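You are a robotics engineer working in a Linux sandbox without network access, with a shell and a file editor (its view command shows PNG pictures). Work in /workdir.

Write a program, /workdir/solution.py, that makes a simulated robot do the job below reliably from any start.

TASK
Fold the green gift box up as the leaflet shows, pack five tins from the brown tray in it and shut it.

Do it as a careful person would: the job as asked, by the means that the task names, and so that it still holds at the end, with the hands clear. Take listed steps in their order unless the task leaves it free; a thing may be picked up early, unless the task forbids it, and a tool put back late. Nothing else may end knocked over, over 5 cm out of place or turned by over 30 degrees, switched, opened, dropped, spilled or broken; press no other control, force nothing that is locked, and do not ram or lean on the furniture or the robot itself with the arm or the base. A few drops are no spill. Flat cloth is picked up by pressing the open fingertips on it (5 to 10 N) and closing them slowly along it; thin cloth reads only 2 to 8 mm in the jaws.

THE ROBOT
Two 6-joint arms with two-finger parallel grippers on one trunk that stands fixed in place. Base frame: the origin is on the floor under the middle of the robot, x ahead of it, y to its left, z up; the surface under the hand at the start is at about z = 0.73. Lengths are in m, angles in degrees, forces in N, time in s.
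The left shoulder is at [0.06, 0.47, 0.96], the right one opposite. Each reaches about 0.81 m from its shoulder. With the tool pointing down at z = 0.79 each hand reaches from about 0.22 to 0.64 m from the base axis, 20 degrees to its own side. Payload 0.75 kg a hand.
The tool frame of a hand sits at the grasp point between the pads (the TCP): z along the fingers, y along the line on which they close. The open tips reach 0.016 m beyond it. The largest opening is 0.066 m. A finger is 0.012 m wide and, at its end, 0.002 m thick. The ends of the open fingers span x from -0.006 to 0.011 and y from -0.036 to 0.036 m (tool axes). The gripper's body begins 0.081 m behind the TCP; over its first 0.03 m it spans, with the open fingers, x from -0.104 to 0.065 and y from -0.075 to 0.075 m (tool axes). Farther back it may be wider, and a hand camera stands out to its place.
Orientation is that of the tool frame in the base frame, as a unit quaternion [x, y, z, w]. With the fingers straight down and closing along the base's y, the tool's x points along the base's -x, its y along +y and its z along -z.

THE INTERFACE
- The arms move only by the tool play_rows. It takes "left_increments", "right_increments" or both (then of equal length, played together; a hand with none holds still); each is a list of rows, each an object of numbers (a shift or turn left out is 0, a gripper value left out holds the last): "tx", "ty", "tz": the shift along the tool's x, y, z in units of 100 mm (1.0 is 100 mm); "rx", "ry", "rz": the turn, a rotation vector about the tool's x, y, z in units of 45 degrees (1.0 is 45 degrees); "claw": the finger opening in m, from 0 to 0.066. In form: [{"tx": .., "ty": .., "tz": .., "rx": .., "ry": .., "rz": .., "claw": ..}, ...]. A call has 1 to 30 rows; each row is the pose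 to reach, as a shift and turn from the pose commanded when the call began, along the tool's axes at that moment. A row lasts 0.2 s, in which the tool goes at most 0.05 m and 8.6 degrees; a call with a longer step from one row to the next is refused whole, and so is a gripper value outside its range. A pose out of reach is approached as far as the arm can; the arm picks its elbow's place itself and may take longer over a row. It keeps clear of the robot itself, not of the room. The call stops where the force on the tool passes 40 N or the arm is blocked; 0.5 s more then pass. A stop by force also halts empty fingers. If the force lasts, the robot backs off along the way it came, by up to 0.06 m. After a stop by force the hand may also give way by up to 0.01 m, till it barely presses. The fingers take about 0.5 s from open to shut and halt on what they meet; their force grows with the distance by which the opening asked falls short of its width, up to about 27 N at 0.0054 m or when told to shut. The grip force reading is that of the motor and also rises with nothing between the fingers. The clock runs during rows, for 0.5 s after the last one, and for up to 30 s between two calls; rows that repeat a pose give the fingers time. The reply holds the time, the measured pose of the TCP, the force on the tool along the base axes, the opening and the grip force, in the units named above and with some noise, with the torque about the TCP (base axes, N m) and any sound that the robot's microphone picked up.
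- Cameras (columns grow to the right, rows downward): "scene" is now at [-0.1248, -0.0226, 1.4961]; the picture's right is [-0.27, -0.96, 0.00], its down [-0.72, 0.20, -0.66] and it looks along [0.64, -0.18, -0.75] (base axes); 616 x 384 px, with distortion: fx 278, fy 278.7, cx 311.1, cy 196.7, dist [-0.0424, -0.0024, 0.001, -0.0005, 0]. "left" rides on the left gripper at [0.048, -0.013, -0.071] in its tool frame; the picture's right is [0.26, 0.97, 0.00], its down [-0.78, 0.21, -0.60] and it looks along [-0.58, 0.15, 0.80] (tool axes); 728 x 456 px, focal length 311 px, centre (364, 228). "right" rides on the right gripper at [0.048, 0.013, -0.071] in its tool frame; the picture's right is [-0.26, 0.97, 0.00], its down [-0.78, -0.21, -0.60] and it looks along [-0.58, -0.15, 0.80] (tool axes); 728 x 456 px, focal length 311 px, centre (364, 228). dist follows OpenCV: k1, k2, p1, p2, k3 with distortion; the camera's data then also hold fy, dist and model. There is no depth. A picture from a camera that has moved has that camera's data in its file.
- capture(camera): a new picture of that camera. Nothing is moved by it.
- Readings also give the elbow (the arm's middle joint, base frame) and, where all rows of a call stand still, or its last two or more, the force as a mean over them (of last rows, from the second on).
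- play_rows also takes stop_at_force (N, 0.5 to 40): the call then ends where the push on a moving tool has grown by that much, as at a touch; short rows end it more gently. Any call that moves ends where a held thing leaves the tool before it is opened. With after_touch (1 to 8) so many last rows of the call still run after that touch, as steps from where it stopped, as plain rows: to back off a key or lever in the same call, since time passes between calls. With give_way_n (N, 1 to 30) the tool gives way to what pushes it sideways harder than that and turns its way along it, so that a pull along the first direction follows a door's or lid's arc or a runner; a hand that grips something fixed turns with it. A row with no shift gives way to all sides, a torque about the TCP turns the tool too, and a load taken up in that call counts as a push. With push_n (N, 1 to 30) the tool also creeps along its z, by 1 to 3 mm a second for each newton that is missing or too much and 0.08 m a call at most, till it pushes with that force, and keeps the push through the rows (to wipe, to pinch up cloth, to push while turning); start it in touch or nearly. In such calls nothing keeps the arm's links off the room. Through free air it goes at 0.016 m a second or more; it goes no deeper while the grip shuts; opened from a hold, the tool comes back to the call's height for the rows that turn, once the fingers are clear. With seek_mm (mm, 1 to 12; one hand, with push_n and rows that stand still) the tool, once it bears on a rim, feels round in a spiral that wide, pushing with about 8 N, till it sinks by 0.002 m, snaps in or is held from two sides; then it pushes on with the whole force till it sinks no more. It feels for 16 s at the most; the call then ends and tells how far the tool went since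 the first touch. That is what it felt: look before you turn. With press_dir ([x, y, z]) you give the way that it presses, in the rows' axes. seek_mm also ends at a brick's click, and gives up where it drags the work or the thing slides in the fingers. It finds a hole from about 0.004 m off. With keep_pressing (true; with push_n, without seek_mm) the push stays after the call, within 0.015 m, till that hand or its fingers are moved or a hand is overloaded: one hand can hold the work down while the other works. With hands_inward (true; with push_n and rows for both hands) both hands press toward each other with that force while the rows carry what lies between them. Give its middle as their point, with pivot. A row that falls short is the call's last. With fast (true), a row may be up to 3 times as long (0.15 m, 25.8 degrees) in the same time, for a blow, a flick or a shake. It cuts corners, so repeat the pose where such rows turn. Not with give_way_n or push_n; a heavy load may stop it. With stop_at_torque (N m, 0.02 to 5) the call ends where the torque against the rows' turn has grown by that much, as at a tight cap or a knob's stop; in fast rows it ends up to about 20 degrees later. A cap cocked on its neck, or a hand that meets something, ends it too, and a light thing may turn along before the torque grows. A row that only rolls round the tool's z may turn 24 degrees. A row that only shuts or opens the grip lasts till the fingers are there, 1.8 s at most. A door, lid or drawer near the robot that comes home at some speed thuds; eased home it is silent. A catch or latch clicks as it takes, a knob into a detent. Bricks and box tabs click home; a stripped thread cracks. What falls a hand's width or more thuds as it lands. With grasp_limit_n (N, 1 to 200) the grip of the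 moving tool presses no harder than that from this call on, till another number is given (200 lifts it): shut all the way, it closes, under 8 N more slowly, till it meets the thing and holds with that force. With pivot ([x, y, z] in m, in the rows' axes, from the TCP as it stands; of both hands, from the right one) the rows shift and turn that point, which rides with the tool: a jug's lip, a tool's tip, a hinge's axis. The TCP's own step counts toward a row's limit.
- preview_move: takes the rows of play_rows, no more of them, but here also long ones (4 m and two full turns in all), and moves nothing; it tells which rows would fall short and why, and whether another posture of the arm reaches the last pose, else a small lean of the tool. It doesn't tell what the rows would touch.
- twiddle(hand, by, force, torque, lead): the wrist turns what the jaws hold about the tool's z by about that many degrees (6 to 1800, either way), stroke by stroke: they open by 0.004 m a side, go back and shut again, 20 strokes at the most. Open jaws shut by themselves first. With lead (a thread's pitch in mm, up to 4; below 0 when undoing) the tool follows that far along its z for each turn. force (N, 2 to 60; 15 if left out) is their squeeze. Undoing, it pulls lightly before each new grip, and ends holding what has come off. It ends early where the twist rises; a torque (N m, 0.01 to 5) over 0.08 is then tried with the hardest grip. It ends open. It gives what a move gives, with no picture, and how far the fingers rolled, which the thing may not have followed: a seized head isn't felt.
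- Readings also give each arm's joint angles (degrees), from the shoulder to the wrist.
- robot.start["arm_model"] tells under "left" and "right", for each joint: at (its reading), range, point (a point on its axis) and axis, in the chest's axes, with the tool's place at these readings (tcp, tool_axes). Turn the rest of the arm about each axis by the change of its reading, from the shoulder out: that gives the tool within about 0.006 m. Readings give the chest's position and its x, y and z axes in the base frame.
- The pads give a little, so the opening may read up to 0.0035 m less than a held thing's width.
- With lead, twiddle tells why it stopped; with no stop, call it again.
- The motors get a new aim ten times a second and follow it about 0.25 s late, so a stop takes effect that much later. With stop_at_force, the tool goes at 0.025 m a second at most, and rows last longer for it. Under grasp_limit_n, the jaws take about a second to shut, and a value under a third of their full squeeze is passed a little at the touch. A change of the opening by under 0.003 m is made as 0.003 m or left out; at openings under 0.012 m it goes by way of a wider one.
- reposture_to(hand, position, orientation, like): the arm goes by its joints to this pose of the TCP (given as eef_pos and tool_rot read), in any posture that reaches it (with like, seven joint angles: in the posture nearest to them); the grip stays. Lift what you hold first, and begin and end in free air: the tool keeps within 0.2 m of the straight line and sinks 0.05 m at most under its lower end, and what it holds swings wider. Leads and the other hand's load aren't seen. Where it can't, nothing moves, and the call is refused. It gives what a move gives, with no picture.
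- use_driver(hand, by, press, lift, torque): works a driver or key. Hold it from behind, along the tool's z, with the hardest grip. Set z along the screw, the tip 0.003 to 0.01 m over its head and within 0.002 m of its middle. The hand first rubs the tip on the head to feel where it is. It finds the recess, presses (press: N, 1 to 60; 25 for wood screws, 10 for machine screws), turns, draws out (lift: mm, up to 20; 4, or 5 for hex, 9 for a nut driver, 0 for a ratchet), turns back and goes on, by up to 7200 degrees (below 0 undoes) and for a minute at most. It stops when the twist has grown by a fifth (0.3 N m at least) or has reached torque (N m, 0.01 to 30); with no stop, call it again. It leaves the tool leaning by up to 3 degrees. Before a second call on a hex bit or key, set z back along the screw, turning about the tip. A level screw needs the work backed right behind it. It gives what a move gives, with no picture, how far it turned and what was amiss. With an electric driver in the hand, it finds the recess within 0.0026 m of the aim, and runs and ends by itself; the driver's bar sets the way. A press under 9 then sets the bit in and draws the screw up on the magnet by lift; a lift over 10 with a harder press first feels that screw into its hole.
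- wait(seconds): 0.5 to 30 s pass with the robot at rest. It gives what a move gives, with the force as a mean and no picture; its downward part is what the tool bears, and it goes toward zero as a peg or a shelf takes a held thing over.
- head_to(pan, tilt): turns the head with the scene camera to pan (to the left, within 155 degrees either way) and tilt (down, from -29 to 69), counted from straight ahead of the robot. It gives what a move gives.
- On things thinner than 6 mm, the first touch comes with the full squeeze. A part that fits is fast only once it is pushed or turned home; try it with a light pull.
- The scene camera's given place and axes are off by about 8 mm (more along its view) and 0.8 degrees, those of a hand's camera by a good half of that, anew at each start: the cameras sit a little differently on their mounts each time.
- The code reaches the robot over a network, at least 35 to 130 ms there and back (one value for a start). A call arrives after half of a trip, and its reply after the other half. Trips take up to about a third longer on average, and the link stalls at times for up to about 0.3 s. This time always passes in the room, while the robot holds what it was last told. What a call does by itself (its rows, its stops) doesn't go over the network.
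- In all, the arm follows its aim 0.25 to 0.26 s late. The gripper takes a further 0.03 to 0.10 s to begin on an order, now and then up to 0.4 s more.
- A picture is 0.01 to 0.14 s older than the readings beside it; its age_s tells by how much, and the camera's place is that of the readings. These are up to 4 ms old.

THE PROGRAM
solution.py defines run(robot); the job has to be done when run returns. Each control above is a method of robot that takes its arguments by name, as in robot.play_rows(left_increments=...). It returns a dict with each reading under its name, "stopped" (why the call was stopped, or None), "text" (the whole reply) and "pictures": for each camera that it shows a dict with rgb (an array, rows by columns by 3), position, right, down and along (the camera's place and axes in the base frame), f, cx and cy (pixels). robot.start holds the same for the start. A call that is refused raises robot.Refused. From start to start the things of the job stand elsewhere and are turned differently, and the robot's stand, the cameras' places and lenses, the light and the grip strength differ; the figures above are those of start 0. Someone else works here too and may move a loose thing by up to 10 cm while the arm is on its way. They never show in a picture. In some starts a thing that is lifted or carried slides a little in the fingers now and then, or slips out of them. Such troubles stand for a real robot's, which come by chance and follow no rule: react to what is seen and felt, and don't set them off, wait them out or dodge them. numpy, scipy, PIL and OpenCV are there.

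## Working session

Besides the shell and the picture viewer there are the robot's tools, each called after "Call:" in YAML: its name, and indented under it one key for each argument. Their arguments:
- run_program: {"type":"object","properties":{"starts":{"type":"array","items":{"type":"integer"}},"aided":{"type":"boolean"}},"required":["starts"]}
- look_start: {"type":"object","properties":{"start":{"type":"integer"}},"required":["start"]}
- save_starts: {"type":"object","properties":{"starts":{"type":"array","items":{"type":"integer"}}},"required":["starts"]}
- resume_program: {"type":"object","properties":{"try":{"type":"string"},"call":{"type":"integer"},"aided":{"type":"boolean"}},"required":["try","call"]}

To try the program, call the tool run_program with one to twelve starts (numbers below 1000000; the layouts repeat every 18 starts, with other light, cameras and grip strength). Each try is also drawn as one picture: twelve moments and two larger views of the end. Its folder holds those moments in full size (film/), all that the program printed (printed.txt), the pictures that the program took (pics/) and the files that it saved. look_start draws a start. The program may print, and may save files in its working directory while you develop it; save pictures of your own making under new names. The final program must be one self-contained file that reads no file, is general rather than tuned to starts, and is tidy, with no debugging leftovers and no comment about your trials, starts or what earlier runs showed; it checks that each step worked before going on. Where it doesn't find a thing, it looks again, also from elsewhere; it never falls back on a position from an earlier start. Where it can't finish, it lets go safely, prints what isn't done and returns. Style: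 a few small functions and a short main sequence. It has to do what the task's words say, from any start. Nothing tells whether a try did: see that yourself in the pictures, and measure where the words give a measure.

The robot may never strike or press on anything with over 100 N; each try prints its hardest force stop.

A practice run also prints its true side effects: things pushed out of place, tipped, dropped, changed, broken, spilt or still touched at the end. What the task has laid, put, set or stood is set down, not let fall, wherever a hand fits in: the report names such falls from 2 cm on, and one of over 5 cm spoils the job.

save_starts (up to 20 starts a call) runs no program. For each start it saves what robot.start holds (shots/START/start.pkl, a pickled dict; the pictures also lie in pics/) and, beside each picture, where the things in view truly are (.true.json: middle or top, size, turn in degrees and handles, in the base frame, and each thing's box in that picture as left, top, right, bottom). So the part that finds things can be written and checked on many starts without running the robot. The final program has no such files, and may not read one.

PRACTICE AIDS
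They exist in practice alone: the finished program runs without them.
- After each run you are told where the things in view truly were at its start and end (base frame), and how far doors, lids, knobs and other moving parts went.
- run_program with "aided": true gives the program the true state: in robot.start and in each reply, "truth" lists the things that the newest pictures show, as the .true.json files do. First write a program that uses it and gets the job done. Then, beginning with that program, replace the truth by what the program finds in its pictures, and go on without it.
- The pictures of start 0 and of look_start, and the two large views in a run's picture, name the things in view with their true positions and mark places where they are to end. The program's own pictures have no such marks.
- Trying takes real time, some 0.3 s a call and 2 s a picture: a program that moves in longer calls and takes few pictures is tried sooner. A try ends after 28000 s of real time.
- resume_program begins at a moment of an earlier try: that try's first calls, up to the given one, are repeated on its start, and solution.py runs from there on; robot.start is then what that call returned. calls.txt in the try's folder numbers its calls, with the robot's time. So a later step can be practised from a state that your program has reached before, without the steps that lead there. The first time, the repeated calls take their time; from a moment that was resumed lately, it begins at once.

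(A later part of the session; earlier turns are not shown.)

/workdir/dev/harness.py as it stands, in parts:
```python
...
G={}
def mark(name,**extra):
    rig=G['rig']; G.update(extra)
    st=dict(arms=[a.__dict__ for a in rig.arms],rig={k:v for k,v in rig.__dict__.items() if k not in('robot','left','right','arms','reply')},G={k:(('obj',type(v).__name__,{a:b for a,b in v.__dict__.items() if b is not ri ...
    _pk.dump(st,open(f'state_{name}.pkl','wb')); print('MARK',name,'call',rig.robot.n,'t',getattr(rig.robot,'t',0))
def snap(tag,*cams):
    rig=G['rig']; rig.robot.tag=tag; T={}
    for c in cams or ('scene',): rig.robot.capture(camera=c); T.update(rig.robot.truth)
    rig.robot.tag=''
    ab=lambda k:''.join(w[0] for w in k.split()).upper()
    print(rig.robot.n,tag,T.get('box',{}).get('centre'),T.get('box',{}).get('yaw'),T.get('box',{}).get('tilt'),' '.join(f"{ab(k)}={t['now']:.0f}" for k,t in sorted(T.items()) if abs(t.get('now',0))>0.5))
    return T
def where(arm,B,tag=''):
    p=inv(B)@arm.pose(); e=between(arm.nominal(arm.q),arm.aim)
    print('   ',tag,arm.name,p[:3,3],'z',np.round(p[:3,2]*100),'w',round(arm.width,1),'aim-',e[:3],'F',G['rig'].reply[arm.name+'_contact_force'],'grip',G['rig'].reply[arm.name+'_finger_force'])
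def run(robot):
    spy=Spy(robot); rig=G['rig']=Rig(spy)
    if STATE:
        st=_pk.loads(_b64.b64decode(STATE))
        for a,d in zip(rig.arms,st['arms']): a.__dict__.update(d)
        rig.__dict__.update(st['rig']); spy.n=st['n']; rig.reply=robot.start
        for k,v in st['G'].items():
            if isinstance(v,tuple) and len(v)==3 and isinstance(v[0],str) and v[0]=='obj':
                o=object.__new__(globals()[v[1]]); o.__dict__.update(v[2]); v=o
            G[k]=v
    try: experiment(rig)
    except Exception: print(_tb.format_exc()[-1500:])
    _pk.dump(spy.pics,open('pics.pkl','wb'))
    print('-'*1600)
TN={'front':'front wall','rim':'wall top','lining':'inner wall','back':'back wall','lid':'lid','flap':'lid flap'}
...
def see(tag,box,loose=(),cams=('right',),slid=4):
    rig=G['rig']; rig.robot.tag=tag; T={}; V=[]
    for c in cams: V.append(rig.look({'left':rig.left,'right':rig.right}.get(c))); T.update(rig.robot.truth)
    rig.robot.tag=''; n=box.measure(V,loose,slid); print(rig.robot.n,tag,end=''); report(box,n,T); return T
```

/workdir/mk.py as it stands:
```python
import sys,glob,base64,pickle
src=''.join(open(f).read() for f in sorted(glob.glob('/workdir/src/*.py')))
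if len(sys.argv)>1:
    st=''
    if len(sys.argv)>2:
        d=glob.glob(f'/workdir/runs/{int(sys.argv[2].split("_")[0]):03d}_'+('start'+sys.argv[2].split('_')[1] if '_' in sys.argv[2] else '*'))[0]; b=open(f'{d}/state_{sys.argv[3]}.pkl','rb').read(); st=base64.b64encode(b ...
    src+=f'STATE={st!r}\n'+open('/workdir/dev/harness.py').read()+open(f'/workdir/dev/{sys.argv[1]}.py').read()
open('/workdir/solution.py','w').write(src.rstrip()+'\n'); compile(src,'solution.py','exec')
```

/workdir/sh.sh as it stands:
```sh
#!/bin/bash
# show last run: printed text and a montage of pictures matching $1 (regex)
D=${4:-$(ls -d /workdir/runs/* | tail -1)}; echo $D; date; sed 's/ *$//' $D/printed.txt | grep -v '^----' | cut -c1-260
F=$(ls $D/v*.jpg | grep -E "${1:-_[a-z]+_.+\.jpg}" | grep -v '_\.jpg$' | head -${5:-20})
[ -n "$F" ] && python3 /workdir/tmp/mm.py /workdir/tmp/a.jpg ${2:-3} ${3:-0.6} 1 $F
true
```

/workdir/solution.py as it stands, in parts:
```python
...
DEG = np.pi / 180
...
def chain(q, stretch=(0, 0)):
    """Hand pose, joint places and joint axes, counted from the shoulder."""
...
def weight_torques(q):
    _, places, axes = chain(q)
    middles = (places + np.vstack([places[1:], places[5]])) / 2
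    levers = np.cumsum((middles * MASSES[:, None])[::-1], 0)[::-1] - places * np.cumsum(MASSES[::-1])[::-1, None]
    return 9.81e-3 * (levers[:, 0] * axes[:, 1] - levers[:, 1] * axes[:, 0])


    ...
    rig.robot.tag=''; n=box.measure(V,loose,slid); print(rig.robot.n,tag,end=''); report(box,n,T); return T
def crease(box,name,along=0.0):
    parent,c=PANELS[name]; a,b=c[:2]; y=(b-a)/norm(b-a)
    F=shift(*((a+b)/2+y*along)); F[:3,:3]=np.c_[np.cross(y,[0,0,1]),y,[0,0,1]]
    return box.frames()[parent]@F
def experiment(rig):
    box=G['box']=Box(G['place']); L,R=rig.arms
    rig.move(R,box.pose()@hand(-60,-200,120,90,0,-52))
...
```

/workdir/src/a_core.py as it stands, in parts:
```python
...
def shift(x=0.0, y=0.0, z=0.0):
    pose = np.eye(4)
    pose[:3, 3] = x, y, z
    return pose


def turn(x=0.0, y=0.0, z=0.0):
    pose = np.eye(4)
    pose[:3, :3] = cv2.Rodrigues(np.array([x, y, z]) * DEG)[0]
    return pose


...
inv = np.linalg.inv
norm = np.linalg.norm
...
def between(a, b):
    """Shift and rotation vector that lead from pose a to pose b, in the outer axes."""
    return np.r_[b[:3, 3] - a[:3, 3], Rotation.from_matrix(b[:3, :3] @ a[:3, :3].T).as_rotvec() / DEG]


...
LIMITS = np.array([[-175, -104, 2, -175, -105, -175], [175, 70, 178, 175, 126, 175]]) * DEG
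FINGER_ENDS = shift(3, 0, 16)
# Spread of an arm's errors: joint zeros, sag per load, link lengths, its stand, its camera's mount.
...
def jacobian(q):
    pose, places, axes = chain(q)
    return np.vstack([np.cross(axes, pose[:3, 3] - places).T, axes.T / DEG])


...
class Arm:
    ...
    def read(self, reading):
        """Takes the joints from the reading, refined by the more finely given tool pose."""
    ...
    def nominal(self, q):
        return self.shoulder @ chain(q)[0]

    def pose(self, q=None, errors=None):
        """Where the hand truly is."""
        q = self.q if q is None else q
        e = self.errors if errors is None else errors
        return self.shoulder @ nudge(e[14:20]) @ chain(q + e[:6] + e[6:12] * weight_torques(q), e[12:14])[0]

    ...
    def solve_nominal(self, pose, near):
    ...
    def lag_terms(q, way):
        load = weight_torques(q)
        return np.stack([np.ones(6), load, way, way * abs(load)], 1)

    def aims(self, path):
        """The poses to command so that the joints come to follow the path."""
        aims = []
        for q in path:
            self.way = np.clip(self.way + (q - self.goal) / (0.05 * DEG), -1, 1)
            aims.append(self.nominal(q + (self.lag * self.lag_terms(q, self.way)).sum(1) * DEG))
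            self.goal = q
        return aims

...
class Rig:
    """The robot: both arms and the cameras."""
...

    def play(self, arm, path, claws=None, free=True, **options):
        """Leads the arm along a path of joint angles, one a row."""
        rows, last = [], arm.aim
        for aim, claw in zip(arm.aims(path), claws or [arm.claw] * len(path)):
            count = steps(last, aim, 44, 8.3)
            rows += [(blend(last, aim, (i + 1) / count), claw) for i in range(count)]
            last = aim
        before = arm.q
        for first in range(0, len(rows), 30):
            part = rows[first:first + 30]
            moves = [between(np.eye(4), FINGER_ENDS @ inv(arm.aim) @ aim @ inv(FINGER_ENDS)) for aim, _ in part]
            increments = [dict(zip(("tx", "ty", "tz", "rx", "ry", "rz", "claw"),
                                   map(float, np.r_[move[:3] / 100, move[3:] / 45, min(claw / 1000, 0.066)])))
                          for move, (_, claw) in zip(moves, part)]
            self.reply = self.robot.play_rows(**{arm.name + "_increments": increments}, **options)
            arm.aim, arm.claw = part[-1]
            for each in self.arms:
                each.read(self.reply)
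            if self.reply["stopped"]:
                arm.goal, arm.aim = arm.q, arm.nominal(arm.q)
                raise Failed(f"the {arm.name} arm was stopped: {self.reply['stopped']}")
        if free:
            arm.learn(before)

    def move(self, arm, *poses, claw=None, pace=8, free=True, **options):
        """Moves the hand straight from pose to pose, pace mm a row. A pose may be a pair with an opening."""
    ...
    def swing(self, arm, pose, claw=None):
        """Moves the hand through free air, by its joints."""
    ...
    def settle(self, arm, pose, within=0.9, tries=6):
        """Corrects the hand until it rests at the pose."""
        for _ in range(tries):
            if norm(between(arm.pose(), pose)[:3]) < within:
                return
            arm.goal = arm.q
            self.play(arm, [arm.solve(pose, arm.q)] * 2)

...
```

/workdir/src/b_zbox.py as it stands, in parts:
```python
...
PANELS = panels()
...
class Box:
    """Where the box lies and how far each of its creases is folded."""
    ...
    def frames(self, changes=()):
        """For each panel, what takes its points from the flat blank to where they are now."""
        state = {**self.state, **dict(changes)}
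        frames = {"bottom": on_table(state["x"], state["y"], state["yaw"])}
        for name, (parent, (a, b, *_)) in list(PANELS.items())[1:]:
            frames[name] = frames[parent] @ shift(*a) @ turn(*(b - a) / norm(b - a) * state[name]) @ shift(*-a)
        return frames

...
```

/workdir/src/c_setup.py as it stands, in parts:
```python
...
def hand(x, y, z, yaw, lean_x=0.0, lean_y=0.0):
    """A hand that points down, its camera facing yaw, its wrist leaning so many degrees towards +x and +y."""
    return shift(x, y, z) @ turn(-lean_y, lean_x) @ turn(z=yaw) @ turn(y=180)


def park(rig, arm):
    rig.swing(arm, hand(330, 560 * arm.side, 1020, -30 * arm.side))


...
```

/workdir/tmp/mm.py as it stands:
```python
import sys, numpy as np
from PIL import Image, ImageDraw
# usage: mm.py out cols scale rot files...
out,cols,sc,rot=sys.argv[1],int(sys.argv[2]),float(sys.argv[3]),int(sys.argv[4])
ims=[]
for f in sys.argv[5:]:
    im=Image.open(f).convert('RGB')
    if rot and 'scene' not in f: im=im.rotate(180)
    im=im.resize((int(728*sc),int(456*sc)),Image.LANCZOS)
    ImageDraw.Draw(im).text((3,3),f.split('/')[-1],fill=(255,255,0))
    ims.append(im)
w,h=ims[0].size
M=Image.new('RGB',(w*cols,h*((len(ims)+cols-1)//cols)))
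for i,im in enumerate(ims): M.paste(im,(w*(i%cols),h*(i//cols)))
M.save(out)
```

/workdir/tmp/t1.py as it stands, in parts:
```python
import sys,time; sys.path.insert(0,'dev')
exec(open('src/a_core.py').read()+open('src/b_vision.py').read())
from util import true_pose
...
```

```bash
cd /workdir && ./sh.sh 'rolled|end' 3 0.6
```

```text
/workdir/runs/009_start15
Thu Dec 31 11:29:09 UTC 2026
64 pre      est [387.7 155.1  -3.5]  161
    near side left [-18.7  -1.3  -0.2] z [   4.    0. -100.] w 66.0 aim- [  0.   -0.7 -10.6] F [-11.9, 16.1, 29.3] grip 0.0
    sq left [-18.8  -3.   -0.2] z [   5.    0. -100.] w 60.1 aim- [ 0.7  0.4 -8.6] F [-9.2, 12.4, 23.6] grip 9.7
    rolled left [-10.8  -4.4  18.1] z [-57.  -0. -82.] w 55.8 aim- [ -1.1   5.2 -11.8] F [-8.7, 8.8, 18.0] grip 1.5
69 rolled [0.393, 0.155, 0.731] -4.0 0 LS=44
       0.0557 1.2
       0.0557 0.4
       0.0557 1.4
74 open [0.394, 0.154, 0.731] -4.0 0 LS=22
77 pre      est [391.8 153.6  -2.8]  298
near wing the left arm was stopped: stopped in row 4 (left hand): the force on the tool passed its limit at 40 N (the readings are from after the stop); the commanded pose is now the measured one
87 pre      est [393.8 154.2  -3.9]  93
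flap the left arm was stopped: stopped in row 5 (left hand): the force on the tool passed its limit at 40 N (the readings are from after the stop); the commanded pose is now the measured one
93 pre      est [393.7 153.6  -4. ]  275
    far wing left [-12.6  -0.7  -0.3] z [   4.   -0. -100.] w 66.0 aim- [  0.9  -3.4 -11.3] F [-15.9, 4.4, 24.9] grip 0.9
    sq left [-14.6  -0.4   0. ] z [   3.   -0. -100.] w 57.8 aim- [-0.1 -3.1 -8.9] F [-16.6, 3.8, 21.0] grip 12.3
    rolled left [-11.5   0.5  16.8] z [-60.   0. -80.] w 48.2 aim- [-6.3 -0.5 -6.4] F [4.2, -1.0, 4.9] grip 0.1
104 rolled [0.403, 0.155, 0.732] -5.0 0
       0.048 0.1
       0.0479 0.1
       0.0478 0.1
109 open [0.402, 0.155, 0.732] -5.0 0
   !! 110 left hand out of reach, approached as far as the arm can: row 2 (row 2: the arm can't take that pose from this posture; short by 0.005 m and 6.0 degrees)
   !! 111 left hand out of reach, approached as far as the arm can: row 1 (row 1: the arm can't take that pose from this posture; short by 0.006 m and 6.0 degrees)
112 pre      est [397.2 154.   -4. ]  178
far side the left arm was stopped: stopped in row 6 (left hand): the force on the tool passed its limit at 40 N (the readings are from after the stop); the commanded pose is now the measured one
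115 pre      est [422.7 149.7  -5.6] near side=0/22(0) 154
lining the left hand cannot reach [406. -22. 738.]
117 end [0.426, 0.151, 0.732] -6.0 0 LS=22
MARK half call 117 t 176.1
```

View /workdir/tmp/a.jpg

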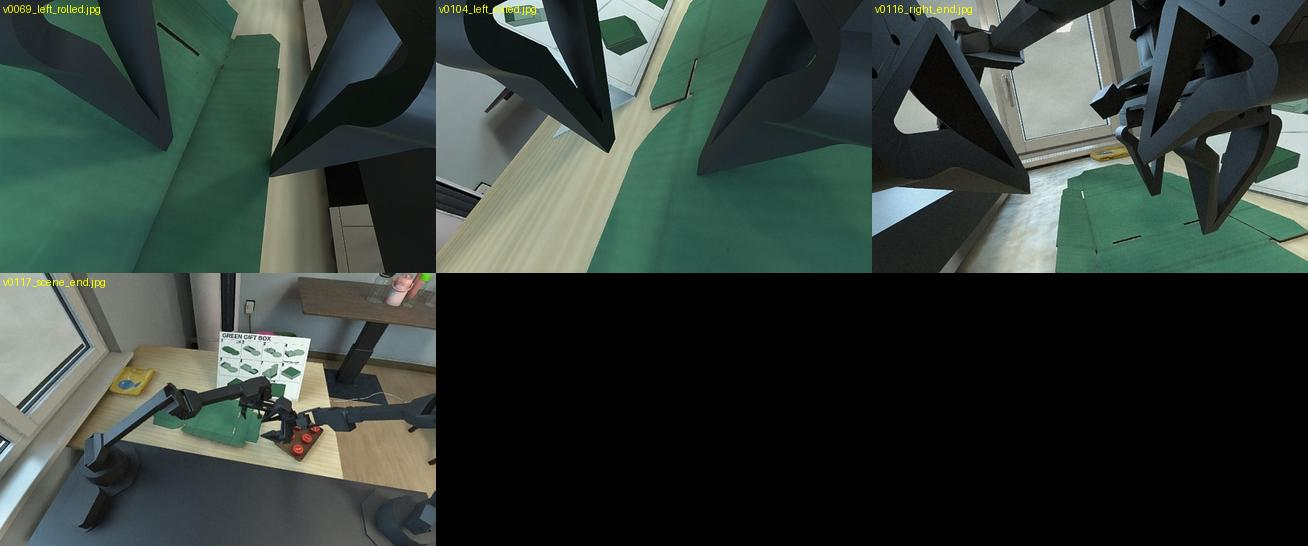

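```bash
cd /workdir && python3 -c "
import pickle
s=pickle.load(open('shots/15/start.pkl','rb'))
for k in('left','right'):
    m=s['arm_model'][k]
    print(m if not isinstance(m,dict) else {a:b for a,b in m.items()})
for n,p,P,T,A in pickle.load(open('runs/009_start15/pics.pkl','rb')): print(n,[(t['name'][15:],t['now']) for t in T if 'now' in t])
" | cut -c1-1200
```

```text
{'at': [54.55, 29.34, 0.0, 53.79, 0.12, 97.93, 54.28], 'range': [[-175.0, 175.0], [-104.0, 70.0], [0.0, 0.0], [2.0, 178.0], [-175.0, 175.0], [-105.0, 126.0], [-175.0, 175.0]], 'point': [[0.06, 0.47, -0.0481], [0.06, 0.47, 0.0], [0.06, 0.47, 0.0], [0.1754, 0.308, 0.2323], [0.2905, 0.1462, 0.2562], [0.3481, 0.0653, 0.2682], [0.3468, 0.0668, 0.1635]], 'axis': [[0.0, 0.0, -1.0], [0.8146, 0.58, 0.0], [0.0, 0.0, 0.0], [0.8146, 0.58, 0.0], [-0.5758, 0.8088, -0.1195], [0.8148, 0.5798, -0.0022], [0.0125, -0.0139, 0.9998]], 'slides': [False, False, False, False, False, False, False], 'tcp': [0.3457, 0.0681, 0.0685], 'tool_axes': [[-0.9999, 0.0041, 0.0118], [0.0043, 0.9999, 0.0138], [-0.0117, 0.0139, -0.9998]]}
{'at': [40.05, 5.85, 0.0, 95.47, -0.06, 79.59, 39.84], 'range': [[-175.0, 175.0], [-104.0, 70.0], [0.0, 0.0], [2.0, 178.0], [-175.0, 175.0], [-105.0, 126.0], [-175.0, 175.0]], 'point': [[0.06, -0.47, -0.048], [0.06, -0.47, 0.0], [0.06, -0.47, 0.0], [0.1288, -0.4122, 0.2924], [0.2789, -0.286, 0.2531], [0.3539, -0.2229, 0.2335], [0.3527, -0.2241, 0.1288]], 'axis': [[0.0, 0.0, 1.0], [-0.6434, 0.7655, 0.0], [0.0, 0.0, 0.0], [-0.6434, 0.7655, 0.0], [0.7506, 0.6309, -0.1962], [-0.6436, 0.7654, -0.001], [-0.0114, -0.0109, -0.9999]], 'slides': [False, False, False, False, False, False, False], 'tcp': [0.3517, -0.2251, 0.0338], 'tool_axes': [[-0.9999, -0.0029, 0.0106], [-0.003, 0.9999, -0.0109], [-0.0106, -0.0109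, -0.9999]]}
v0064_left_pre [('left side', 0.0), ('left front ear', -0.0), ('left back ear', 0.0), ('inner wall', 0.0), ('wall top', -0.0), ('front wall', -0.0), ('back wall', -0.0), ('right side', 0.0)]
v0069_left_rolled [('left side', 44.5), ('left front ear', 0.0), ('left back ear', 0.1), ('front wall', 0.0), ('inner wall', 0.0), ('back wall', 0.0), ('wall top', 0.0), ('right side', 0.0), ('right front ear', 0.0)]
v0074_left_open [('left side', 21.5), ('left front ear', 0.0), ('left back ear', 0.1), ('front wall', 0.0), ('inner wall', -0.0), ('back wall', 0.0), ('wall top', -0.0), ('right side', 0.0), ('right front ear', 0.0)]
v0077_left_pre [('left lid wing', 0.0), ('left back ear', 0.1), ('lid', -0.0), ('inner wall', -0.0), ('back wall', -0.0), ('left front ear', 0.0), ('wall top', -0.0), ('front wall', 0.0), ('lid flap', 0.0), ('right lid wing', 0.0)]
v0087_left_pre [('lid flap', 0.0), ('lid', 0.0), ('inner wall', -0.0), ('left lid wing', 0.0), ('wall top', -0.0), ('left front ear', 0.0), ('right lid wing', 0.0), ('front wall', 0.0), ('back wall', -0.0)]
v0093_left_pre [('right lid wing', 0.0), ('lid', 0.0), ('right back ear', 0.0), ('inner wall', -0.0), ('back wall', -0.0), ('wall top', -0.0), ('left front ear', 0.0), ('lid flap', 0.1), ('front wall', 0.0), ('left lid wing', 0.0)]
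v0104_left_rolled [('right lid wing', 0.0), ('lid', 0.0), ('right back ear', 0.0), ('back wall', -0.0), ('lid flap', 0.1), ('inner wall', -0.0), ('left front ear', 0.0), ('wall top', -0.0), ('front wall', 0.0), ('left lid wing', 0.1)]
v0109_left_open [('right lid wing', 0.0), ('lid', 0.0), ('right back ear', 0.0), ('back wall', -0.0), ('inner wall', 0.0), ('lid flap', 0.1), ('left front ear', 0.0), ('wall top', -0.0), ('front wall', 0.0), ('left lid wing', 0.1)]
v0112_left_pre [('right lid wing', 0.0), ('right back ear', 0.0), ('lid', 0.0), ('back wall', -0.0), ('inner wall', 0.0), ('lid flap', 0.1), ('left front ear', 0.0), ('wall top', -0.0), ('front wall', 0.0), ('left lid wing', 0.1)]
v0115_left_pre [('inner wall', 0.0), ('wall top', 0.0), ('front wall', 0.0), ('left front ear', 0.0), ('right front ear', 0.0), ('left side', 21.5), ('right side', 0.1), ('back wall', -0.0)]
v0116_right_end [('inner wall', 0.0), ('wall top', 0.0), ('front wall', 0.0), ('left front ear', 0.0), ('right front ear', 0.0), ('left side', 21.5), ('right side', 0.1), ('back wall', -0.0)]
v0117_scene_end [('inner wall', 0.0), ('wall top', 0.0), ('front wall', 0.0), ('left front ear', 0.0), ('right front ear', 0.0), ('left side', 21.5), ('right side', 0.1), ('back wall', -0.0)]
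```

```bash
cd /workdir && python3 - <<'E'
import re
s=open('dev/harness.py').read()
s=s.replace("def run(robot):\n","""_play=Rig.play
def _traced(self,arm,path,claws=None,free=True,**o):
    try: _play(self,arm,path,claws,free,**o)
    finally:
        r=self.reply; self.robot.trace.append(dict(n=self.robot.n,arm=arm.name,q=arm.q,aimq=arm.solve_nominal(arm.aim,arm.q),goal=arm.goal,way=arm.way,free=free,F=r[arm.name+'_contact_force'],T=r[arm.name+'_torque'],stopped=r['stopped'],pose=arm.pose(),w=arm.width))
Rig.play=_traced
def run(robot):
""").replace("    print('-'*1600)","    _pk.dump(spy.trace,open('trace.pkl','wb'))\n    print(' '*1600+'.')")
open('dev/harness.py','w').write(s)
E
cat > dev/x4.py <<'E'
def experiment(rig):
    box=G['box']=Box(G['place']); L,R=rig.arms
    park(rig,R)
    for u,v,yaw,lx,ly in ((0,0,0,0,0),(-40,230,-90,15,0),(50,-50,-90,-20,20),(0,280,0,0,-20)):
        P=lambda z,du=0,dv=0: box.pose()@hand(u+du,v+dv,z,yaw,lx,ly)
        rig.swing(L,P(60),claw=40); rig.move(L,P(18))
        try:
            for z in (12,9,6,3,0,-3):
                rig.move(L,P(z),free=False); where(L,box.pose(),z)
                if rig.reply['left_contact_force'][2]>20: break
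            rig.move(L,P(z,5),free=False); where(L,box.pose(),'+u'); rig.move(L,P(z,-5),free=False); where(L,box.pose(),'-u')
        except Failed as e: print(e)
        rig.move(L,P(60),free=False)
    # drag test
    P=lambda z,du=0,dv=0,yaw=0: box.pose()@hand(du,60+dv,z,yaw)
    rig.swing(L,P(60),claw=66); rig.move(L,P(8)); rig.move(L,P(0),free=False); where(L,box.pose()); snap('d0','left')
    rig.move(L,P(0,0,100,10),free=False); where(L,box.pose()); snap('d1','left'); rig.move(L,P(100,0,100))
    # plate map by preview
    for y in (300,150):
      for yaw in (-90,0):
        for z in (735,760,800,850):
            rig.swing(L,hand(330,y,max(z,800),yaw)); rows=[]
            for x in range(330,130,-10):
                m=between(np.eye(4),FINGER_ENDS@inv(L.aim)@hand(x,y,z,yaw)@inv(FINGER_ENDS)); rows.append(dict(zip(("tx","ty","tz","rx","ry","rz"),map(float,np.r_[m[:3]/100,m[3:]/45]))))
            print(y,yaw,z,rig.robot.r.preview_move(left_increments=rows)['text'][:330].replace('\n',' '))
E
python3 mk.py x4 5 cal
```

```text
resume 005_start15 61
```

Call:
resume_program:
  try: "005_start15"
  call: 61
  aided: true

```text
start 15: the program ran to its end; ended at 191 s after 79 calls; force stops 0; side effects: none; picture: runs/010_start15/film.png
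truly, at the start (base frame, m): green gift box middle [0.392, 0.157, 0.731], turned -4.0 degrees; tin middle [0.371, -0.242, 0.749], turned 58.0 degrees; green gift box inside top [0.392, 0.159, 0.733], turned -4.0 degrees; tin middle [0.374, -0.171, 0.749], turned 83.0 degrees; tin middle [0.435, -0.209, 0.749], turned 33.0 degrees; tin middle [0.311, -0.203, 0.749], turned 108.0 degrees; tin middle [0.432, -0.281, 0.749], turned 8.0 degrees; brown tray middle [0.388, -0.216, 0.737], turned 58.0 degrees; green gift box front wall middle [0.383, 0.041, 0.731], turned to -0.0 degrees (shut 90.0, open 0.0); green gift box wall top middle [0.381, 0.012, 0.731], turned to -0.0 degrees (shut 90.0, open 0.0); green gift box left front ear middle [0.272, 0.048, 0.731], turned to -0.0 degrees (shut 90.0, open 0.0); green gift box inner wall middle [0.379, -0.015, 0.731], turned to 0.0 degrees (shut 90.0, open 0.0); green gift box left side middle [0.28, 0.165, 0.731], turned to 0.0 degrees (shut 90.0, open 0.0); green gift box right front ear middle [0.495, 0.032, 0.731], turned to -0.0 degrees (shut 90.0, open 0.0); green gift box right side middle [0.503, 0.149, 0.731], turned to 0.0 degrees (shut 90.0, open 0.0); green gift box back wall middle [0.4, 0.274, 0.731], turned to -0.0 degrees (shut 90.0, open 0.0)
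truly, at the end (base frame, m): green gift box middle [0.4, 0.168, 0.732], turned -5.0 degrees; tin middle [0.371, -0.242, 0.749], turned 58.0 degrees; green gift box inside top [0.4, 0.17, 0.733], turned -5.0 degrees; tin middle [0.374, -0.171, 0.749], turned 83.0 degrees; tin middle [0.435, -0.209, 0.749], turned 33.0 degrees; tin middle [0.311, -0.203, 0.749], turned 108.0 degrees; tin middle [0.432, -0.281, 0.749], turned 8.0 degrees; green gift box left side middle [0.289, 0.178, 0.732], turned to 0.0 degrees (shut 90.0, open 0.0); green gift box left front ear middle [0.279, 0.061, 0.732], turned to 0.0 degrees (shut 90.0, open 0.0); green gift box front wall middle [0.39, 0.052, 0.732], turned to 0.0 degrees (shut 90.0, open 0.0); green gift box wall top middle [0.388, 0.024, 0.732], turned to -0.0 degrees (shut 90.0, open 0.0); green gift box left back ear middle [0.299, 0.294, 0.732], turned to 0.0 degrees (shut 90.0, open 0.0); green gift box back wall middle [0.41, 0.285, 0.731], turned to -0.0 degrees (shut 90.0, open 0.0); green gift box inner wall middle [0.386, -0.004, 0.732], turned to -0.0 degrees (shut 90.0, open 0.0); green gift box right side middle [0.512, 0.159, 0.732], turned to 0.0 degrees (shut 90.0, open 0.0); green gift box right front ear middle [0.501, 0.042, 0.732], turned to 0.0 degrees (shut 90.0, open 0.0)
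truly, parts that move: green gift box front wall turns from 90 (shut) to 0 (open) degrees: -0 at the start, -0 to -0 on the way, 0 at the end; green gift box wall top turns from 90 (shut) to 0 (open) degrees: -0 at the start, -0 to -0 on the way, -0 at the end; green gift box left front ear turns from 90 (shut) to 0 (open) degrees: -0 at the start, -0 to -0 on the way, 0 at the end; green gift box inner wall turns from 90 (shut) to 0 (open) degrees: 0 at the start, 0 to 0 on the way, -0 at the end; green gift box left side turns from 90 (shut) to 0 (open) degrees: 0 at the start, 0 to 0 on the way, 0 at the end; green gift box right front ear turns from 90 (shut) to 0 (open) degrees: -0 at the start, -0 to -0 on the way, 0 at the end; green gift box right side turns from 90 (shut) to 0 (open) degrees: 0 at the start, 0 to 0 on the way, 0 at the end; green gift box back wall turns from 90 (shut) to 0 (open) degrees: -0 at the start, -0 to -0 on the way, -0 at the end
 the last pose from here)
150 -90 800 left hand would fall short: row 12, 13, 14, 15, 16, 17, 18, 19, 20 (row 12: the arm would meet the robot's body; short by 0.004 m and 0.0 degrees; no clear posture reaches the last pose from here)
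150 -90 850 every row is in reach
150 0 735 left hand would fall short: row 11, 12, 13, 14, 15, 16, 17, 18, 19, 20 (row 11: the arm would meet the robot's body; short by 0.004 m and 0.0 degrees; no clear posture reaches the last pose from here)
150 0 760 left hand would fall short: row 15, 16, 17, 18, 19, 20 (row 15: the arm would meet the robot's body; short by 0.011 m and 0.0 degrees; no clear posture reaches the last pose from here)
150 0 800 left hand would fall short: row 16, 17, 18, 19, 20 (row 16: the arm would meet the robot's body; short by 0.006 m and 0.0 degrees; no clear posture reaches the last pose from here)
150 0 850 every row is in reach
                                                                                                                                                                                                                                                                                                                                                                                                                                                                                                                                                                                                                                                                                                                                                                                                                                                                                                                                                                                                                                                                                                                                                                                                                                                                                                                                                                                                                                                                                                                                                                                                                                                                .
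```

```bash
cd /workdir && ./sh.sh xx; cat > tmp/kp.py <<'E'
import sys,pickle,glob; sys.path.insert(0,'/workdir')
from solution import *
np.set_printoptions(precision=2)
T=[t for d in sys.argv[1:] for t in pickle.load(open(glob.glob(f'runs/{int(d):03d}_*')[0]+'/trace.pkl','rb')) if not t['stopped'] and t['arm']=='left']
tau=[];E=[];W=[]
for t in T:
    pose,pl,ax=chain(t['q']); p=(pose@inv(FINGER_ENDS))[:3,3]
    tau.append(np.cross(ax,p-pl)@t['F']/1000+ax@t['T']); E.append(t['aimq']-t['q']); W.append(weight_torques(t['q']))
tau,E,W=map(np.array,(tau,E,W))
for j in range(6):
    A=np.c_[-E[:,j],W[:,j],np.ones(len(T))]; c=np.linalg.lstsq(A,tau[:,j])[0]; print(j,c,'res',(A@c-tau[:,j]).std().round(3),'of',tau[:,j].std().round(3),'e sd deg',(E[:,j].std()/DEG).round(2))
E
python3 tmp/kp.py 10
```

```text
/workdir/runs/010_start15
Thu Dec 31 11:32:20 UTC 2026
    12 left [-0.3 -1.1 11.7] z [   0.    0. -100.] w 40.0 aim- [-2.4  4.7 -5.7] F [0.7, -2.2, 3.6] grip 0.1
    9 left [-0.9 -0.5  8.1] z [   0.    1. -100.] w 40.0 aim- [-1.6  3.7 -4.8] F [-0.7, 0.6, 3.2] grip 0.0
    6 left [-1.6  0.2  5.2] z [  -0.    1. -100.] w 40.0 aim- [-0.5  2.4 -4.6] F [-2.5, 2.3, 3.4] grip 0.0
    3 left [-2.1  0.5  3.2] z [  -1.    1. -100.] w 39.8 aim- [ 0.9  1.2 -5. ] F [-8.6, 8.1, 7.8] grip 0.2
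    0 left [-0.8 -0.6  3.2] z [   0.    1. -100.] w 39.6 aim- [ 0.7  1.4 -7.2] F [-8.1, 8.3, 11.0] grip 0.1
    -3 left [ 2.3 -3.4  3. ] z [   1.    0. -100.] w 39.4 aim- [-0.8  3.1 -9. ] F [-7.8, 7.9, 15.2] grip 0.1
    +u left [ 3.7 -4.5  3. ] z [   1.   -0. -100.] w 40.3 aim- [ 3.7  6.3 -8.6] F [-10.5, 8.6, 14.2] grip 0.6
    -u left [ 1.1 -2.4  3.3] z [   1.   -1. -100.] w 39.8 aim- [-3.5  1.2  2.7] F [9.8, -7.7, -1.9] grip 0.0
    12 left [-42.  230.   11.7] z [-27.  -0. -96.] w 40.0 aim- [-0.1  2.3 -3. ] F [-3.6, -0.1, 3.7] grip 0.0
    9 left [-42.7 230.3   9.1] z [-27.  -0. -96.] w 40.0 aim- [ 1.8  1.6 -3.2] F [-5.8, 2.1, 4.7] grip 0.0
    6 left [-41.6 229.9   8. ] z [-26.  -1. -96.] w 38.9 aim- [ 2.2  1.7 -4.6] F [-8.9, 3.4, 14.3] grip 0.1
    3 left [-40.7 230.    7.9] z [-26.  -1. -96.] w 37.9 aim- [ 2.9  1.2 -7.2] F [-13.3, 5.7, 22.2] grip 0.0
    +u left [-38.6 229.7   8. ] z [-27.  -0. -96.] w 37.8 aim- [ 4.4  2.4 -6.8] F [-15.0, 4.1, 20.5] grip 0.2
    -u left [-38.3 229.1   7.8] z [-23.  -1. -97.] w 40.1 aim- [-4.4  1.2  0.3] F [9.1, -0.4, 1.1] grip 0.7
    12 left [ 50.9 -54.3  13.1] z [ 34. -34. -88.] w 40.0 aim- [ 1.1  2.1 -2.9] F [-5.0, 3.4, 3.0] grip 0.2
    9 left [ 51.9 -54.8  12.4] z [ 34. -35. -87.] w 40.0 aim- [ 0.   2.7 -5.3] F [-5.0, 5.7, 8.6] grip 0.2
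    6 left [ 52.7 -55.7  12.5] z [ 34. -35. -87.] w 39.8 aim- [-0.7  3.7 -8.5] F [-8.2, 6.9, 13.2] grip 0.1
    3 left [ 53.5 -56.4  12.5] z [ 35. -35. -87.] w 39.8 aim- [ -1.5   4.5 -11.5] F [-7.4, 7.0, 13.7] grip 0.0
    0 left [ 54.9 -57.2  12.5] z [ 35. -36. -87.] w 39.8 aim- [ -2.8   5.5 -14.5] F [-10.2, 9.4, 22.5] grip 0.1
    +u left [ 56.4 -58.1  12.3] z [ 35. -35. -87.] w 40.0 aim- [  0.8   8.6 -15.2] F [-10.3, 8.3, 19.1] grip 0.1
    -u left [ 51.9 -55.1  12.9] z [ 36. -35. -86.] w 39.6 aim- [-3.7  2.6 -1.4] F [8.4, -7.5, -2.2] grip 0.0
    12 left [  0.3 279.6  11. ] z [  0.  34. -94.] w 40.0 aim- [ 1.5  2.8 -0.1] F [-4.3, 1.3, 5.3] grip 0.1
    9 left [  0.5 279.7   9.7] z [  0.  34. -94.] w 39.7 aim- [ 2.7  2.2 -1.4] F [-8.4, 1.7, 9.8] grip 0.1
    6 left [  0.9 279.6   9.5] z [  0.  34. -94.] w 39.4 aim- [ 2.2  2.3 -4.3] F [-7.5, 0.4, 16.1] grip 0.1
    3 left [  1.2 279.3   9.5] z [  1.  35. -94.] w 38.8 aim- [ 1.9  2.7 -7.3] F [-14.0, 1.5, 25.5] grip 0.0
    +u left [  3.  279.3   9.4] z [ -0.  34. -94.] w 38.8 aim- [ 3.1  3.  -7.1] F [-15.2, 2.4, 23.4] grip 0.0
    -u left [  4.  278.9   9.9] z [  2.  34. -94.] w 39.4 aim- [-4.9  1.9  0.1] F [9.5, -0.4, 0.7] grip 0.0
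     left [ 0.6 58.3  2.8] z [   0.   -0. -100.] w 65.9 aim- [-0.9  2.4 -6. ] F [-4.8, 3.3, 8.6] grip 0.1
105 d0 [0.399, 0.152, 0.731] -5.0 0
     left [  1.1 156.1   3. ] z [   1.   -0. -100.] w 65.9 aim- [2.7 5.4 3.8] F [8.2, -5.9, -4.7] grip 0.0
107 d1 [0.4, 0.168, 0.732] -5.0 0
300 -90 735 left hand would fall short: row 10, 11, 12, 13, 14, 15, 16, 17, 18, 19, 20 (row 10: the arm would meet the robot's body; short by 0.011 m and 0.0 degrees; no clear posture reaches the last pose from here)
300 -90 760 left hand would fall short: row 11, 12, 13, 14, 15, 16, 17, 18, 19, 20 (row 11: the arm would meet the robot's body; short by 0.006 m and 0.0 degrees; no clear posture reaches the last pose from here)
300 -90 800 left hand would fall short: row 12, 13, 14, 15, 16, 17, 18, 19, 20 (row 12: the arm would meet the robot's body; short by 0.005 m and 0.0 degrees; no clear posture reaches the last pose from here)
300 -90 850 every row is in reach
300 0 735 left hand would fall short: row 11, 12, 13, 14, 15, 16, 17, 18, 19, 20 (row 11: the arm would meet the robot's body; short by 0.006 m and 0.0 degrees; no clear posture reaches the last pose from here)
300 0 760 left hand would fall short: row 15, 16, 17, 18, 19, 20 (row 15: the arm would meet the robot's body; short by 0.011 m and 0.0 degrees; no clear posture reaches the last pose from here)
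300 0 800 left hand would fall short: row 16, 17, 18, 19, 20 (row 16: the arm would meet the robot's body; short by 0.007 m and 0.0 degrees; no clear posture reaches the last pose from here)
300 0 850 every row is in reach
150 -90 735 left hand would fall short: row 10, 11, 12, 13, 14, 15, 16, 17, 18, 19, 20 (row 10: the arm would meet the robot's body; short by 0.011 m and 0.0 degrees; no clear posture reaches the last pose from here)
150 -90 760 left hand would fall short: row 11, 12, 13, 14, 15, 16, 17, 18, 19, 20 (row 11: the arm would meet the robot's body; short by 0.006 m and 0.0 degrees; no clear posture reaches the last pose from here)
150 -90 800 left hand would fall short: row 12, 13, 14, 15, 16, 17, 18, 19, 20 (row 12: the arm would meet the robot's body; short by 0.004 m and 0.0 degrees; no clear posture reaches the last pose from here)
150 -90 850 every row is in reach
150 0 735 left hand would fall short: row 11, 12, 13, 14, 15, 16, 17, 18, 19, 20 (row 11: the arm would meet the robot's body; short by 0.004 m and 0.0 degrees; no clear posture reaches the last pose from here)
150 0 760 left hand would fall short: row 15, 16, 17, 18, 19, 20 (row 15: the arm would meet the robot's body; short by 0.011 m and 0.0 degrees; no clear posture reaches the last pose from here)
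150 0 800 left hand would fall short: row 16, 17, 18, 19, 20 (row 16: the arm would meet the robot's body; short by 0.006 m and 0.0 degrees; no clear posture reaches the last pose from here)
150 0 850 every row is in reach
                                                                                                                                                                                                                                                                    
0 [48.02  0.    0.03] res 0.295 of 0.341 e sd deg 0.2
1 [145.47  -0.07   0.06] res 1.401 of 2.472 e sd deg 0.79
2 [232.25   0.73  -1.55] res 1.356 of 2.212 e sd deg 0.43
3 [0.45 0.8  0.02] res 0.189 of 0.196 e sd deg 0.4
4 [136.02  -0.97   0.4 ] res 1.143 of 1.513 e sd deg 0.42
5 [ 3.01  0.   -0.02] res 0.055 of 0.059 e sd deg 0.41
```

```bash
cd /workdir && cat >> tmp/kp.py <<'E'
for sgn in (1,-1):
  tau=[]
  for t in T:
    pose,pl,ax=chain(t['q']); p=(pose@inv(FINGER_ENDS))[:3,3]
    tau.append(np.cross(ax,p-pl)@t['F']/1000+sgn*ax@t['T'])
  tau=np.array(tau)
  for j in range(6):
    A=np.c_[-tau[:,j],W[:,j],np.ones(len(T))]; c=np.linalg.lstsq(A,E[:,j]/DEG)[0]; print(sgn,j,'kp',(1/c[0]/DEG).round(1),c,'res',(A@c-E[:,j]/DEG).std().round(3),'tau sd',tau[:,j].std().round(2))
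  if sgn==1:
    for t,a,e in list(zip(T,tau,E))[:24]: print(t['n'],-a,e/DEG,t['way'],t['T'])
E
python3 tmp/kp.py 10 | tail -36
```

```text
1 0 kp 190.1 [0.3  0.   0.06] res 0.177 tau sd 0.34
1 1 kp 223.9 [ 0.26  0.08 -0.54] res 0.445 tau sd 2.47
1 2 kp 373.5 [ 0.15  0.14 -0.31] res 0.264 tau sd 2.21
1 3 kp 1650.3 [ 0.03 -0.93  0.72] res 0.4 tau sd 0.2
1 4 kp 318.4 [ 0.18 -0.28  0.02] res 0.315 tau sd 1.51
1 5 kp 22.6 [ 2.54  0.   -0.57] res 0.383 tau sd 0.06
63 [ 0.21 -0.34 -2.98  0.17 -2.07  0.02] [-0.02  0.46 -0.79  0.68  0.64 -0.58] [-1.  1. -1.  1. -1. -1.] [0.11, 0.2, 0.02]
64 [ 0.31  2.19  1.9   0.1   0.41 -0.02] [ 0.04  0.46  0.51  0.48 -0.04 -0.44] [-1.    1.    1.    0.85 -1.   -0.9 ] [0.11, 0.19, -0.01]
65 [0.43 1.84 1.39 0.24 0.18 0.07] [ 0.05  0.54  0.37  0.47  0.07 -0.46] [-1.    1.    1.    0.82 -1.   -0.89] [0.12, 0.2, 0.08]
66 [-0.01  1.05  0.12  0.09 -0.41  0.02] [ 0.03  0.46  0.33  0.46 -0.11 -0.46] [-1.    1.    0.87  0.81 -1.   -0.88] [0.09, 0.23, 0.03]
67 [-0.02  0.63 -0.83  0.08 -0.91  0.03] [ 0.02  0.5   0.16  0.45 -0.29 -0.45] [-1.    1.    0.63  0.8  -1.   -0.87] [0.11, 0.2, 0.04]
68 [-0.07  1.16 -2.96  0.18 -2.29  0.07] [ 0.04  0.61  0.02  0.45 -0.62 -0.45] [-1.    1.    0.28  0.79 -1.   -0.86] [-0.16, 0.03, 0.07]
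69 [-0.22  2.48 -2.36  0.09 -2.45 -0.  ] [ 0.08  0.95 -0.11  0.33 -0.68 -0.44] [-1.    1.   -0.19  0.77 -1.   -0.85] [-0.05, 0.22, 0.0]
70 [-0.04  4.54 -1.21 -0.01 -2.36 -0.14] [ 0.11  0.99  0.28  0.31 -0.85 -0.46] [-1.    1.   -0.77  0.76 -1.   -0.85] [-0.03, 0.24, -0.14]
71 [ 0.39  3.63 -2.34  0.04 -2.81  0.05] [ 0.68  1.34 -0.57  0.57  0.1   0.13] [ 1.    1.   -1.    0.84  1.    1.  ] [0.22, -0.05, 0.05]
72 [-0.54  1.47  4.31 -0.2   2.2   0.01] [-0.37 -0.83  1.03  0.53 -0.23 -0.96] [-1.   -1.    1.    0.68 -1.   -1.  ] [0.19, 0.19, 0.02]
73 [ 0.21 -3.56 -1.97  0.08  0.11 -0.01] [ 0.15 -1.27 -0.25  0.59  0.19 -0.26] [ 1. -1. -1.  1.  1.  1.] [-0.14, -0.17, -0.02]
74 [-0.13  0.28  3.48 -0.18  2.27 -0.05] [ 0.03 -1.1   0.27  0.76  0.54 -0.6 ] [ 1. -1.  1. -1.  1.  1.] [0.05, -0.19, -0.07]
75 [ 0.05  1.09  1.13  0.03  0.11 -0.01] [ 0.03  0.74  0.14  0.7   0.11 -0.36] [ 1.  1.  1. -1. -1.  1.] [0.05, 0.2, -0.01]
76 [ 0.35  0.26 -1.28  0.12 -1.09 -0.01] [ 0.04  0.55 -0.1   0.67 -0.19 -0.3 ] [ 1.    1.    0.52 -1.   -1.    1.  ] [0.08, 0.21, -0.02]
77 [-0.15  0.04 -2.32 -0.12 -1.64 -0.01] [ 0.02  0.6  -0.29  0.63 -0.4  -0.27] [ 1.    1.    0.11 -1.   -1.    1.  ] [0.05, 0.2, -0.02]
78 [-0.23  2.55 -2.5  -0.35 -2.66 -0.04] [-0.1   0.9  -0.43  0.93 -0.52 -0.64] [ 1.    1.   -0.42 -1.   -1.    1.  ] [0.19, 0.05, -0.09]
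79 [-0.65  4.43 -3.33 -0.54 -3.69  0.04] [-0.15  1.34 -0.58  0.92 -0.89 -0.59] [ 1.  1. -1. -1. -1.  1.] [0.21, -0.27, -0.03]
80 [-0.13  3.73 -3.99 -0.05 -3.82  0.11] [-0.02  1.28 -0.67  1.17 -0.95 -0.43] [ 1.    1.   -1.    0.45  1.    1.  ] [0.03, -0.3, 0.09]
81 [-0.6   2.13  3.99 -0.36  1.63 -0.  ] [-0.41 -0.14  0.42  0.86  0.47 -0.93] [-1.   -1.    1.   -1.   -1.   -0.93] [0.17, 0.03, -0.04]
82 [ 0.15 -2.38 -1.5   0.04  0.31 -0.  ] [ 0.04 -0.76 -0.42  1.19  0.18 -1.06] [ 1. -1. -1.  1.  1. -1.] [-0.04, -0.19, 0.0]
83 [-0.17 -0.23 -2.92  0.03 -1.64  0.09] [ 0.04  0.44  0.16  0.32 -0.98 -0.29] [-1.  1. -1. -1. -1. -1.] [0.11, 0.23, 0.05]
84 [ 0.52  0.26 -2.59 -0.06 -1.41 -0.06] [ 0.08  0.32  0.08  0.57 -0.72 -0.41] [-1.  1. -1. -1. -1.  1.] [0.11, 0.12, -0.08]
85 [ 0.67  0.16 -1.72 -0.06 -1.   -0.07] [ 0.09  0.34  0.02  1.52 -0.28 -1.63] [-1.  1. -1. -1. -1.  1.] [0.17, 0.12, -0.07]
86 [-0.13  2.61 -0.89 -0.09 -0.87 -0.07] [ 0.08  0.6  -0.01  1.45 -0.17 -1.47] [-1.  1. -1. -1. -1.  1.] [0.22, 0.31, -0.13]
-1 0 kp 162.7 [0.35 0.   0.06] res 0.168 tau sd 0.33
-1 1 kp 248.8 [ 0.23  0.06 -0.44] res 0.451 tau sd 2.75
-1 2 kp 386.0 [ 0.15  0.15 -0.37] res 0.247 tau sd 2.37
-1 3 kp 811.0 [ 0.07 -1.    0.72] res 0.4 tau sd 0.17
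-1 4 kp 374.3 [ 0.15 -0.43 -0.02] res 0.34 tau sd 1.59
-1 5 kp -22.6 [-2.54  0.   -0.57] res 0.383 tau sd 0.06
```

```bash
cd /workdir && python3 - <<'E'
s=open('src/a_core.py').read()
s=s.replace("FINGER_ENDS = shift","STIFFNESS = np.array([43, 265, 227, 50, 50, 10]) * 1000.0\nFINGER_ENDS = shift",1)
s=s.replace('''    def aims(self, path):
        """The poses to command so that the joints come to follow the path."""''','''    def aims(self, path, press):
        """The poses to command so that the joints come to follow the path, pressing down with so many newtons."""''')
s=s.replace("""            aims.append(self.nominal(q + (self.lag * self.lag_terms(q, self.way)).sum(1) * DEG))""","""            lag = (self.lag * self.lag_terms(q, self.way)).sum(1) * DEG
            aims.append(self.nominal(q + lag - press * jacobian(q)[2] / STIFFNESS))""")
s=s.replace("def play(self, arm, path, claws=None, free=True, **options):","def play(self, arm, path, claws=None, free=True, press=0.0, **options):").replace("arm.aims(path)","arm.aims(path, press)").replace("        if free:\n","        if free and not press:\n")
open('src/a_core.py','w').write(s)
s=open('dev/harness.py').read()
s=s.replace("""'grip',G['rig'].reply[arm.name+'_finger_force'])""","""'grip',G['rig'].reply[arm.name+'_finger_force'],'q',(arm.q/DEG).round().astype(int)[3:],'dq',(arm.q-arm.goal)/DEG)""").replace("'aim-',e[:3],","")
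s+='''
def crease(box,name,along=0.0):
    parent,c=PANELS[name]; a,b=c[:2]; y=(b-a)/norm(b-a)
    F=shift(*((a+b)/2+y*along)); F[:3,:3]=np.c_[np.cross(y,[0,0,1]),y,[0,0,1]]
    return box.frames()[parent]@F
'''
open('dev/harness.py','w').write(s)
E
cat > dev/x3.py <<'E'
def experiment(rig):
    box=G['box']=Box(G['place']); L,R=rig.arms
    park(rig,R)
    for name,al,W,a,lean,over,end,press,drift,pace,yaw in (('near wing',-15,41.2,18,-2.3,3,35,12,4,5,-90),('flap',0,41.2,18,-2.3,3,35,12,4,5,90),
            ('far wing',15,41.2,18,-2.3,3,35,12,4,5,90),('far side',0,49.5,11,-2.3,3,35,12,4,5,90),('near side',0,49.5,11,-2.3,3,35,12,4,5,-90)):
        def pinch(a,phi,w,z=0):
            return crease(box,name,al)@shift(a,0,1.5+z)@turn(y=phi)@shift(-w/2)@turn(z=yaw)@turn(y=180)
        try:
            a0=a+(66-a-W)/2
            rig.swing(L,pinch(a0,lean,66,70),claw=66); see('pre',box,(),('left',))
            rig.move(L,pinch(a0,lean,66,6)); rig.settle(L,pinch(a0,lean,66,6))
            rig.move(L,pinch(a0,lean,66),pace=4,press=press); H=crease(box,name,al); where(L,H,name)
            rig.move(L,pinch(a+drift,lean,a+W),claw=a+W-over,press=press); where(L,H,'sq')
            b=L.width-W
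            wd=lambda phi:b*np.cos(phi*DEG)+np.sqrt(W*W-(b*np.sin(phi*DEG)+1.5)**2)
            rig.move(L,*[(pinch(a+drift*(1+phi/end),phi,wd(phi)),wd(phi)-over-2*phi/end) for phi in np.linspace(lean,end,4)[1:]],pace=pace,press=press); where(L,H,'rolled')
            snap('rolled','left')
            rig.move(L,pinch(a+2*drift,end,64),claw=64,free=False); see('open',box,{name:(0,60)},('left',))
            rig.move(L,pinch(a+2*drift,10,66,20),pinch(a,0,66,70),claw=66,free=False)
        except Failed as e: print(name,e); rig.move(L,shift(z=70)@L.pose(),claw=66)
    snap('end','scene'); mark('half')
E
python3 mk.py x3 5 cal
```

```text
resume 005_start15 61
```

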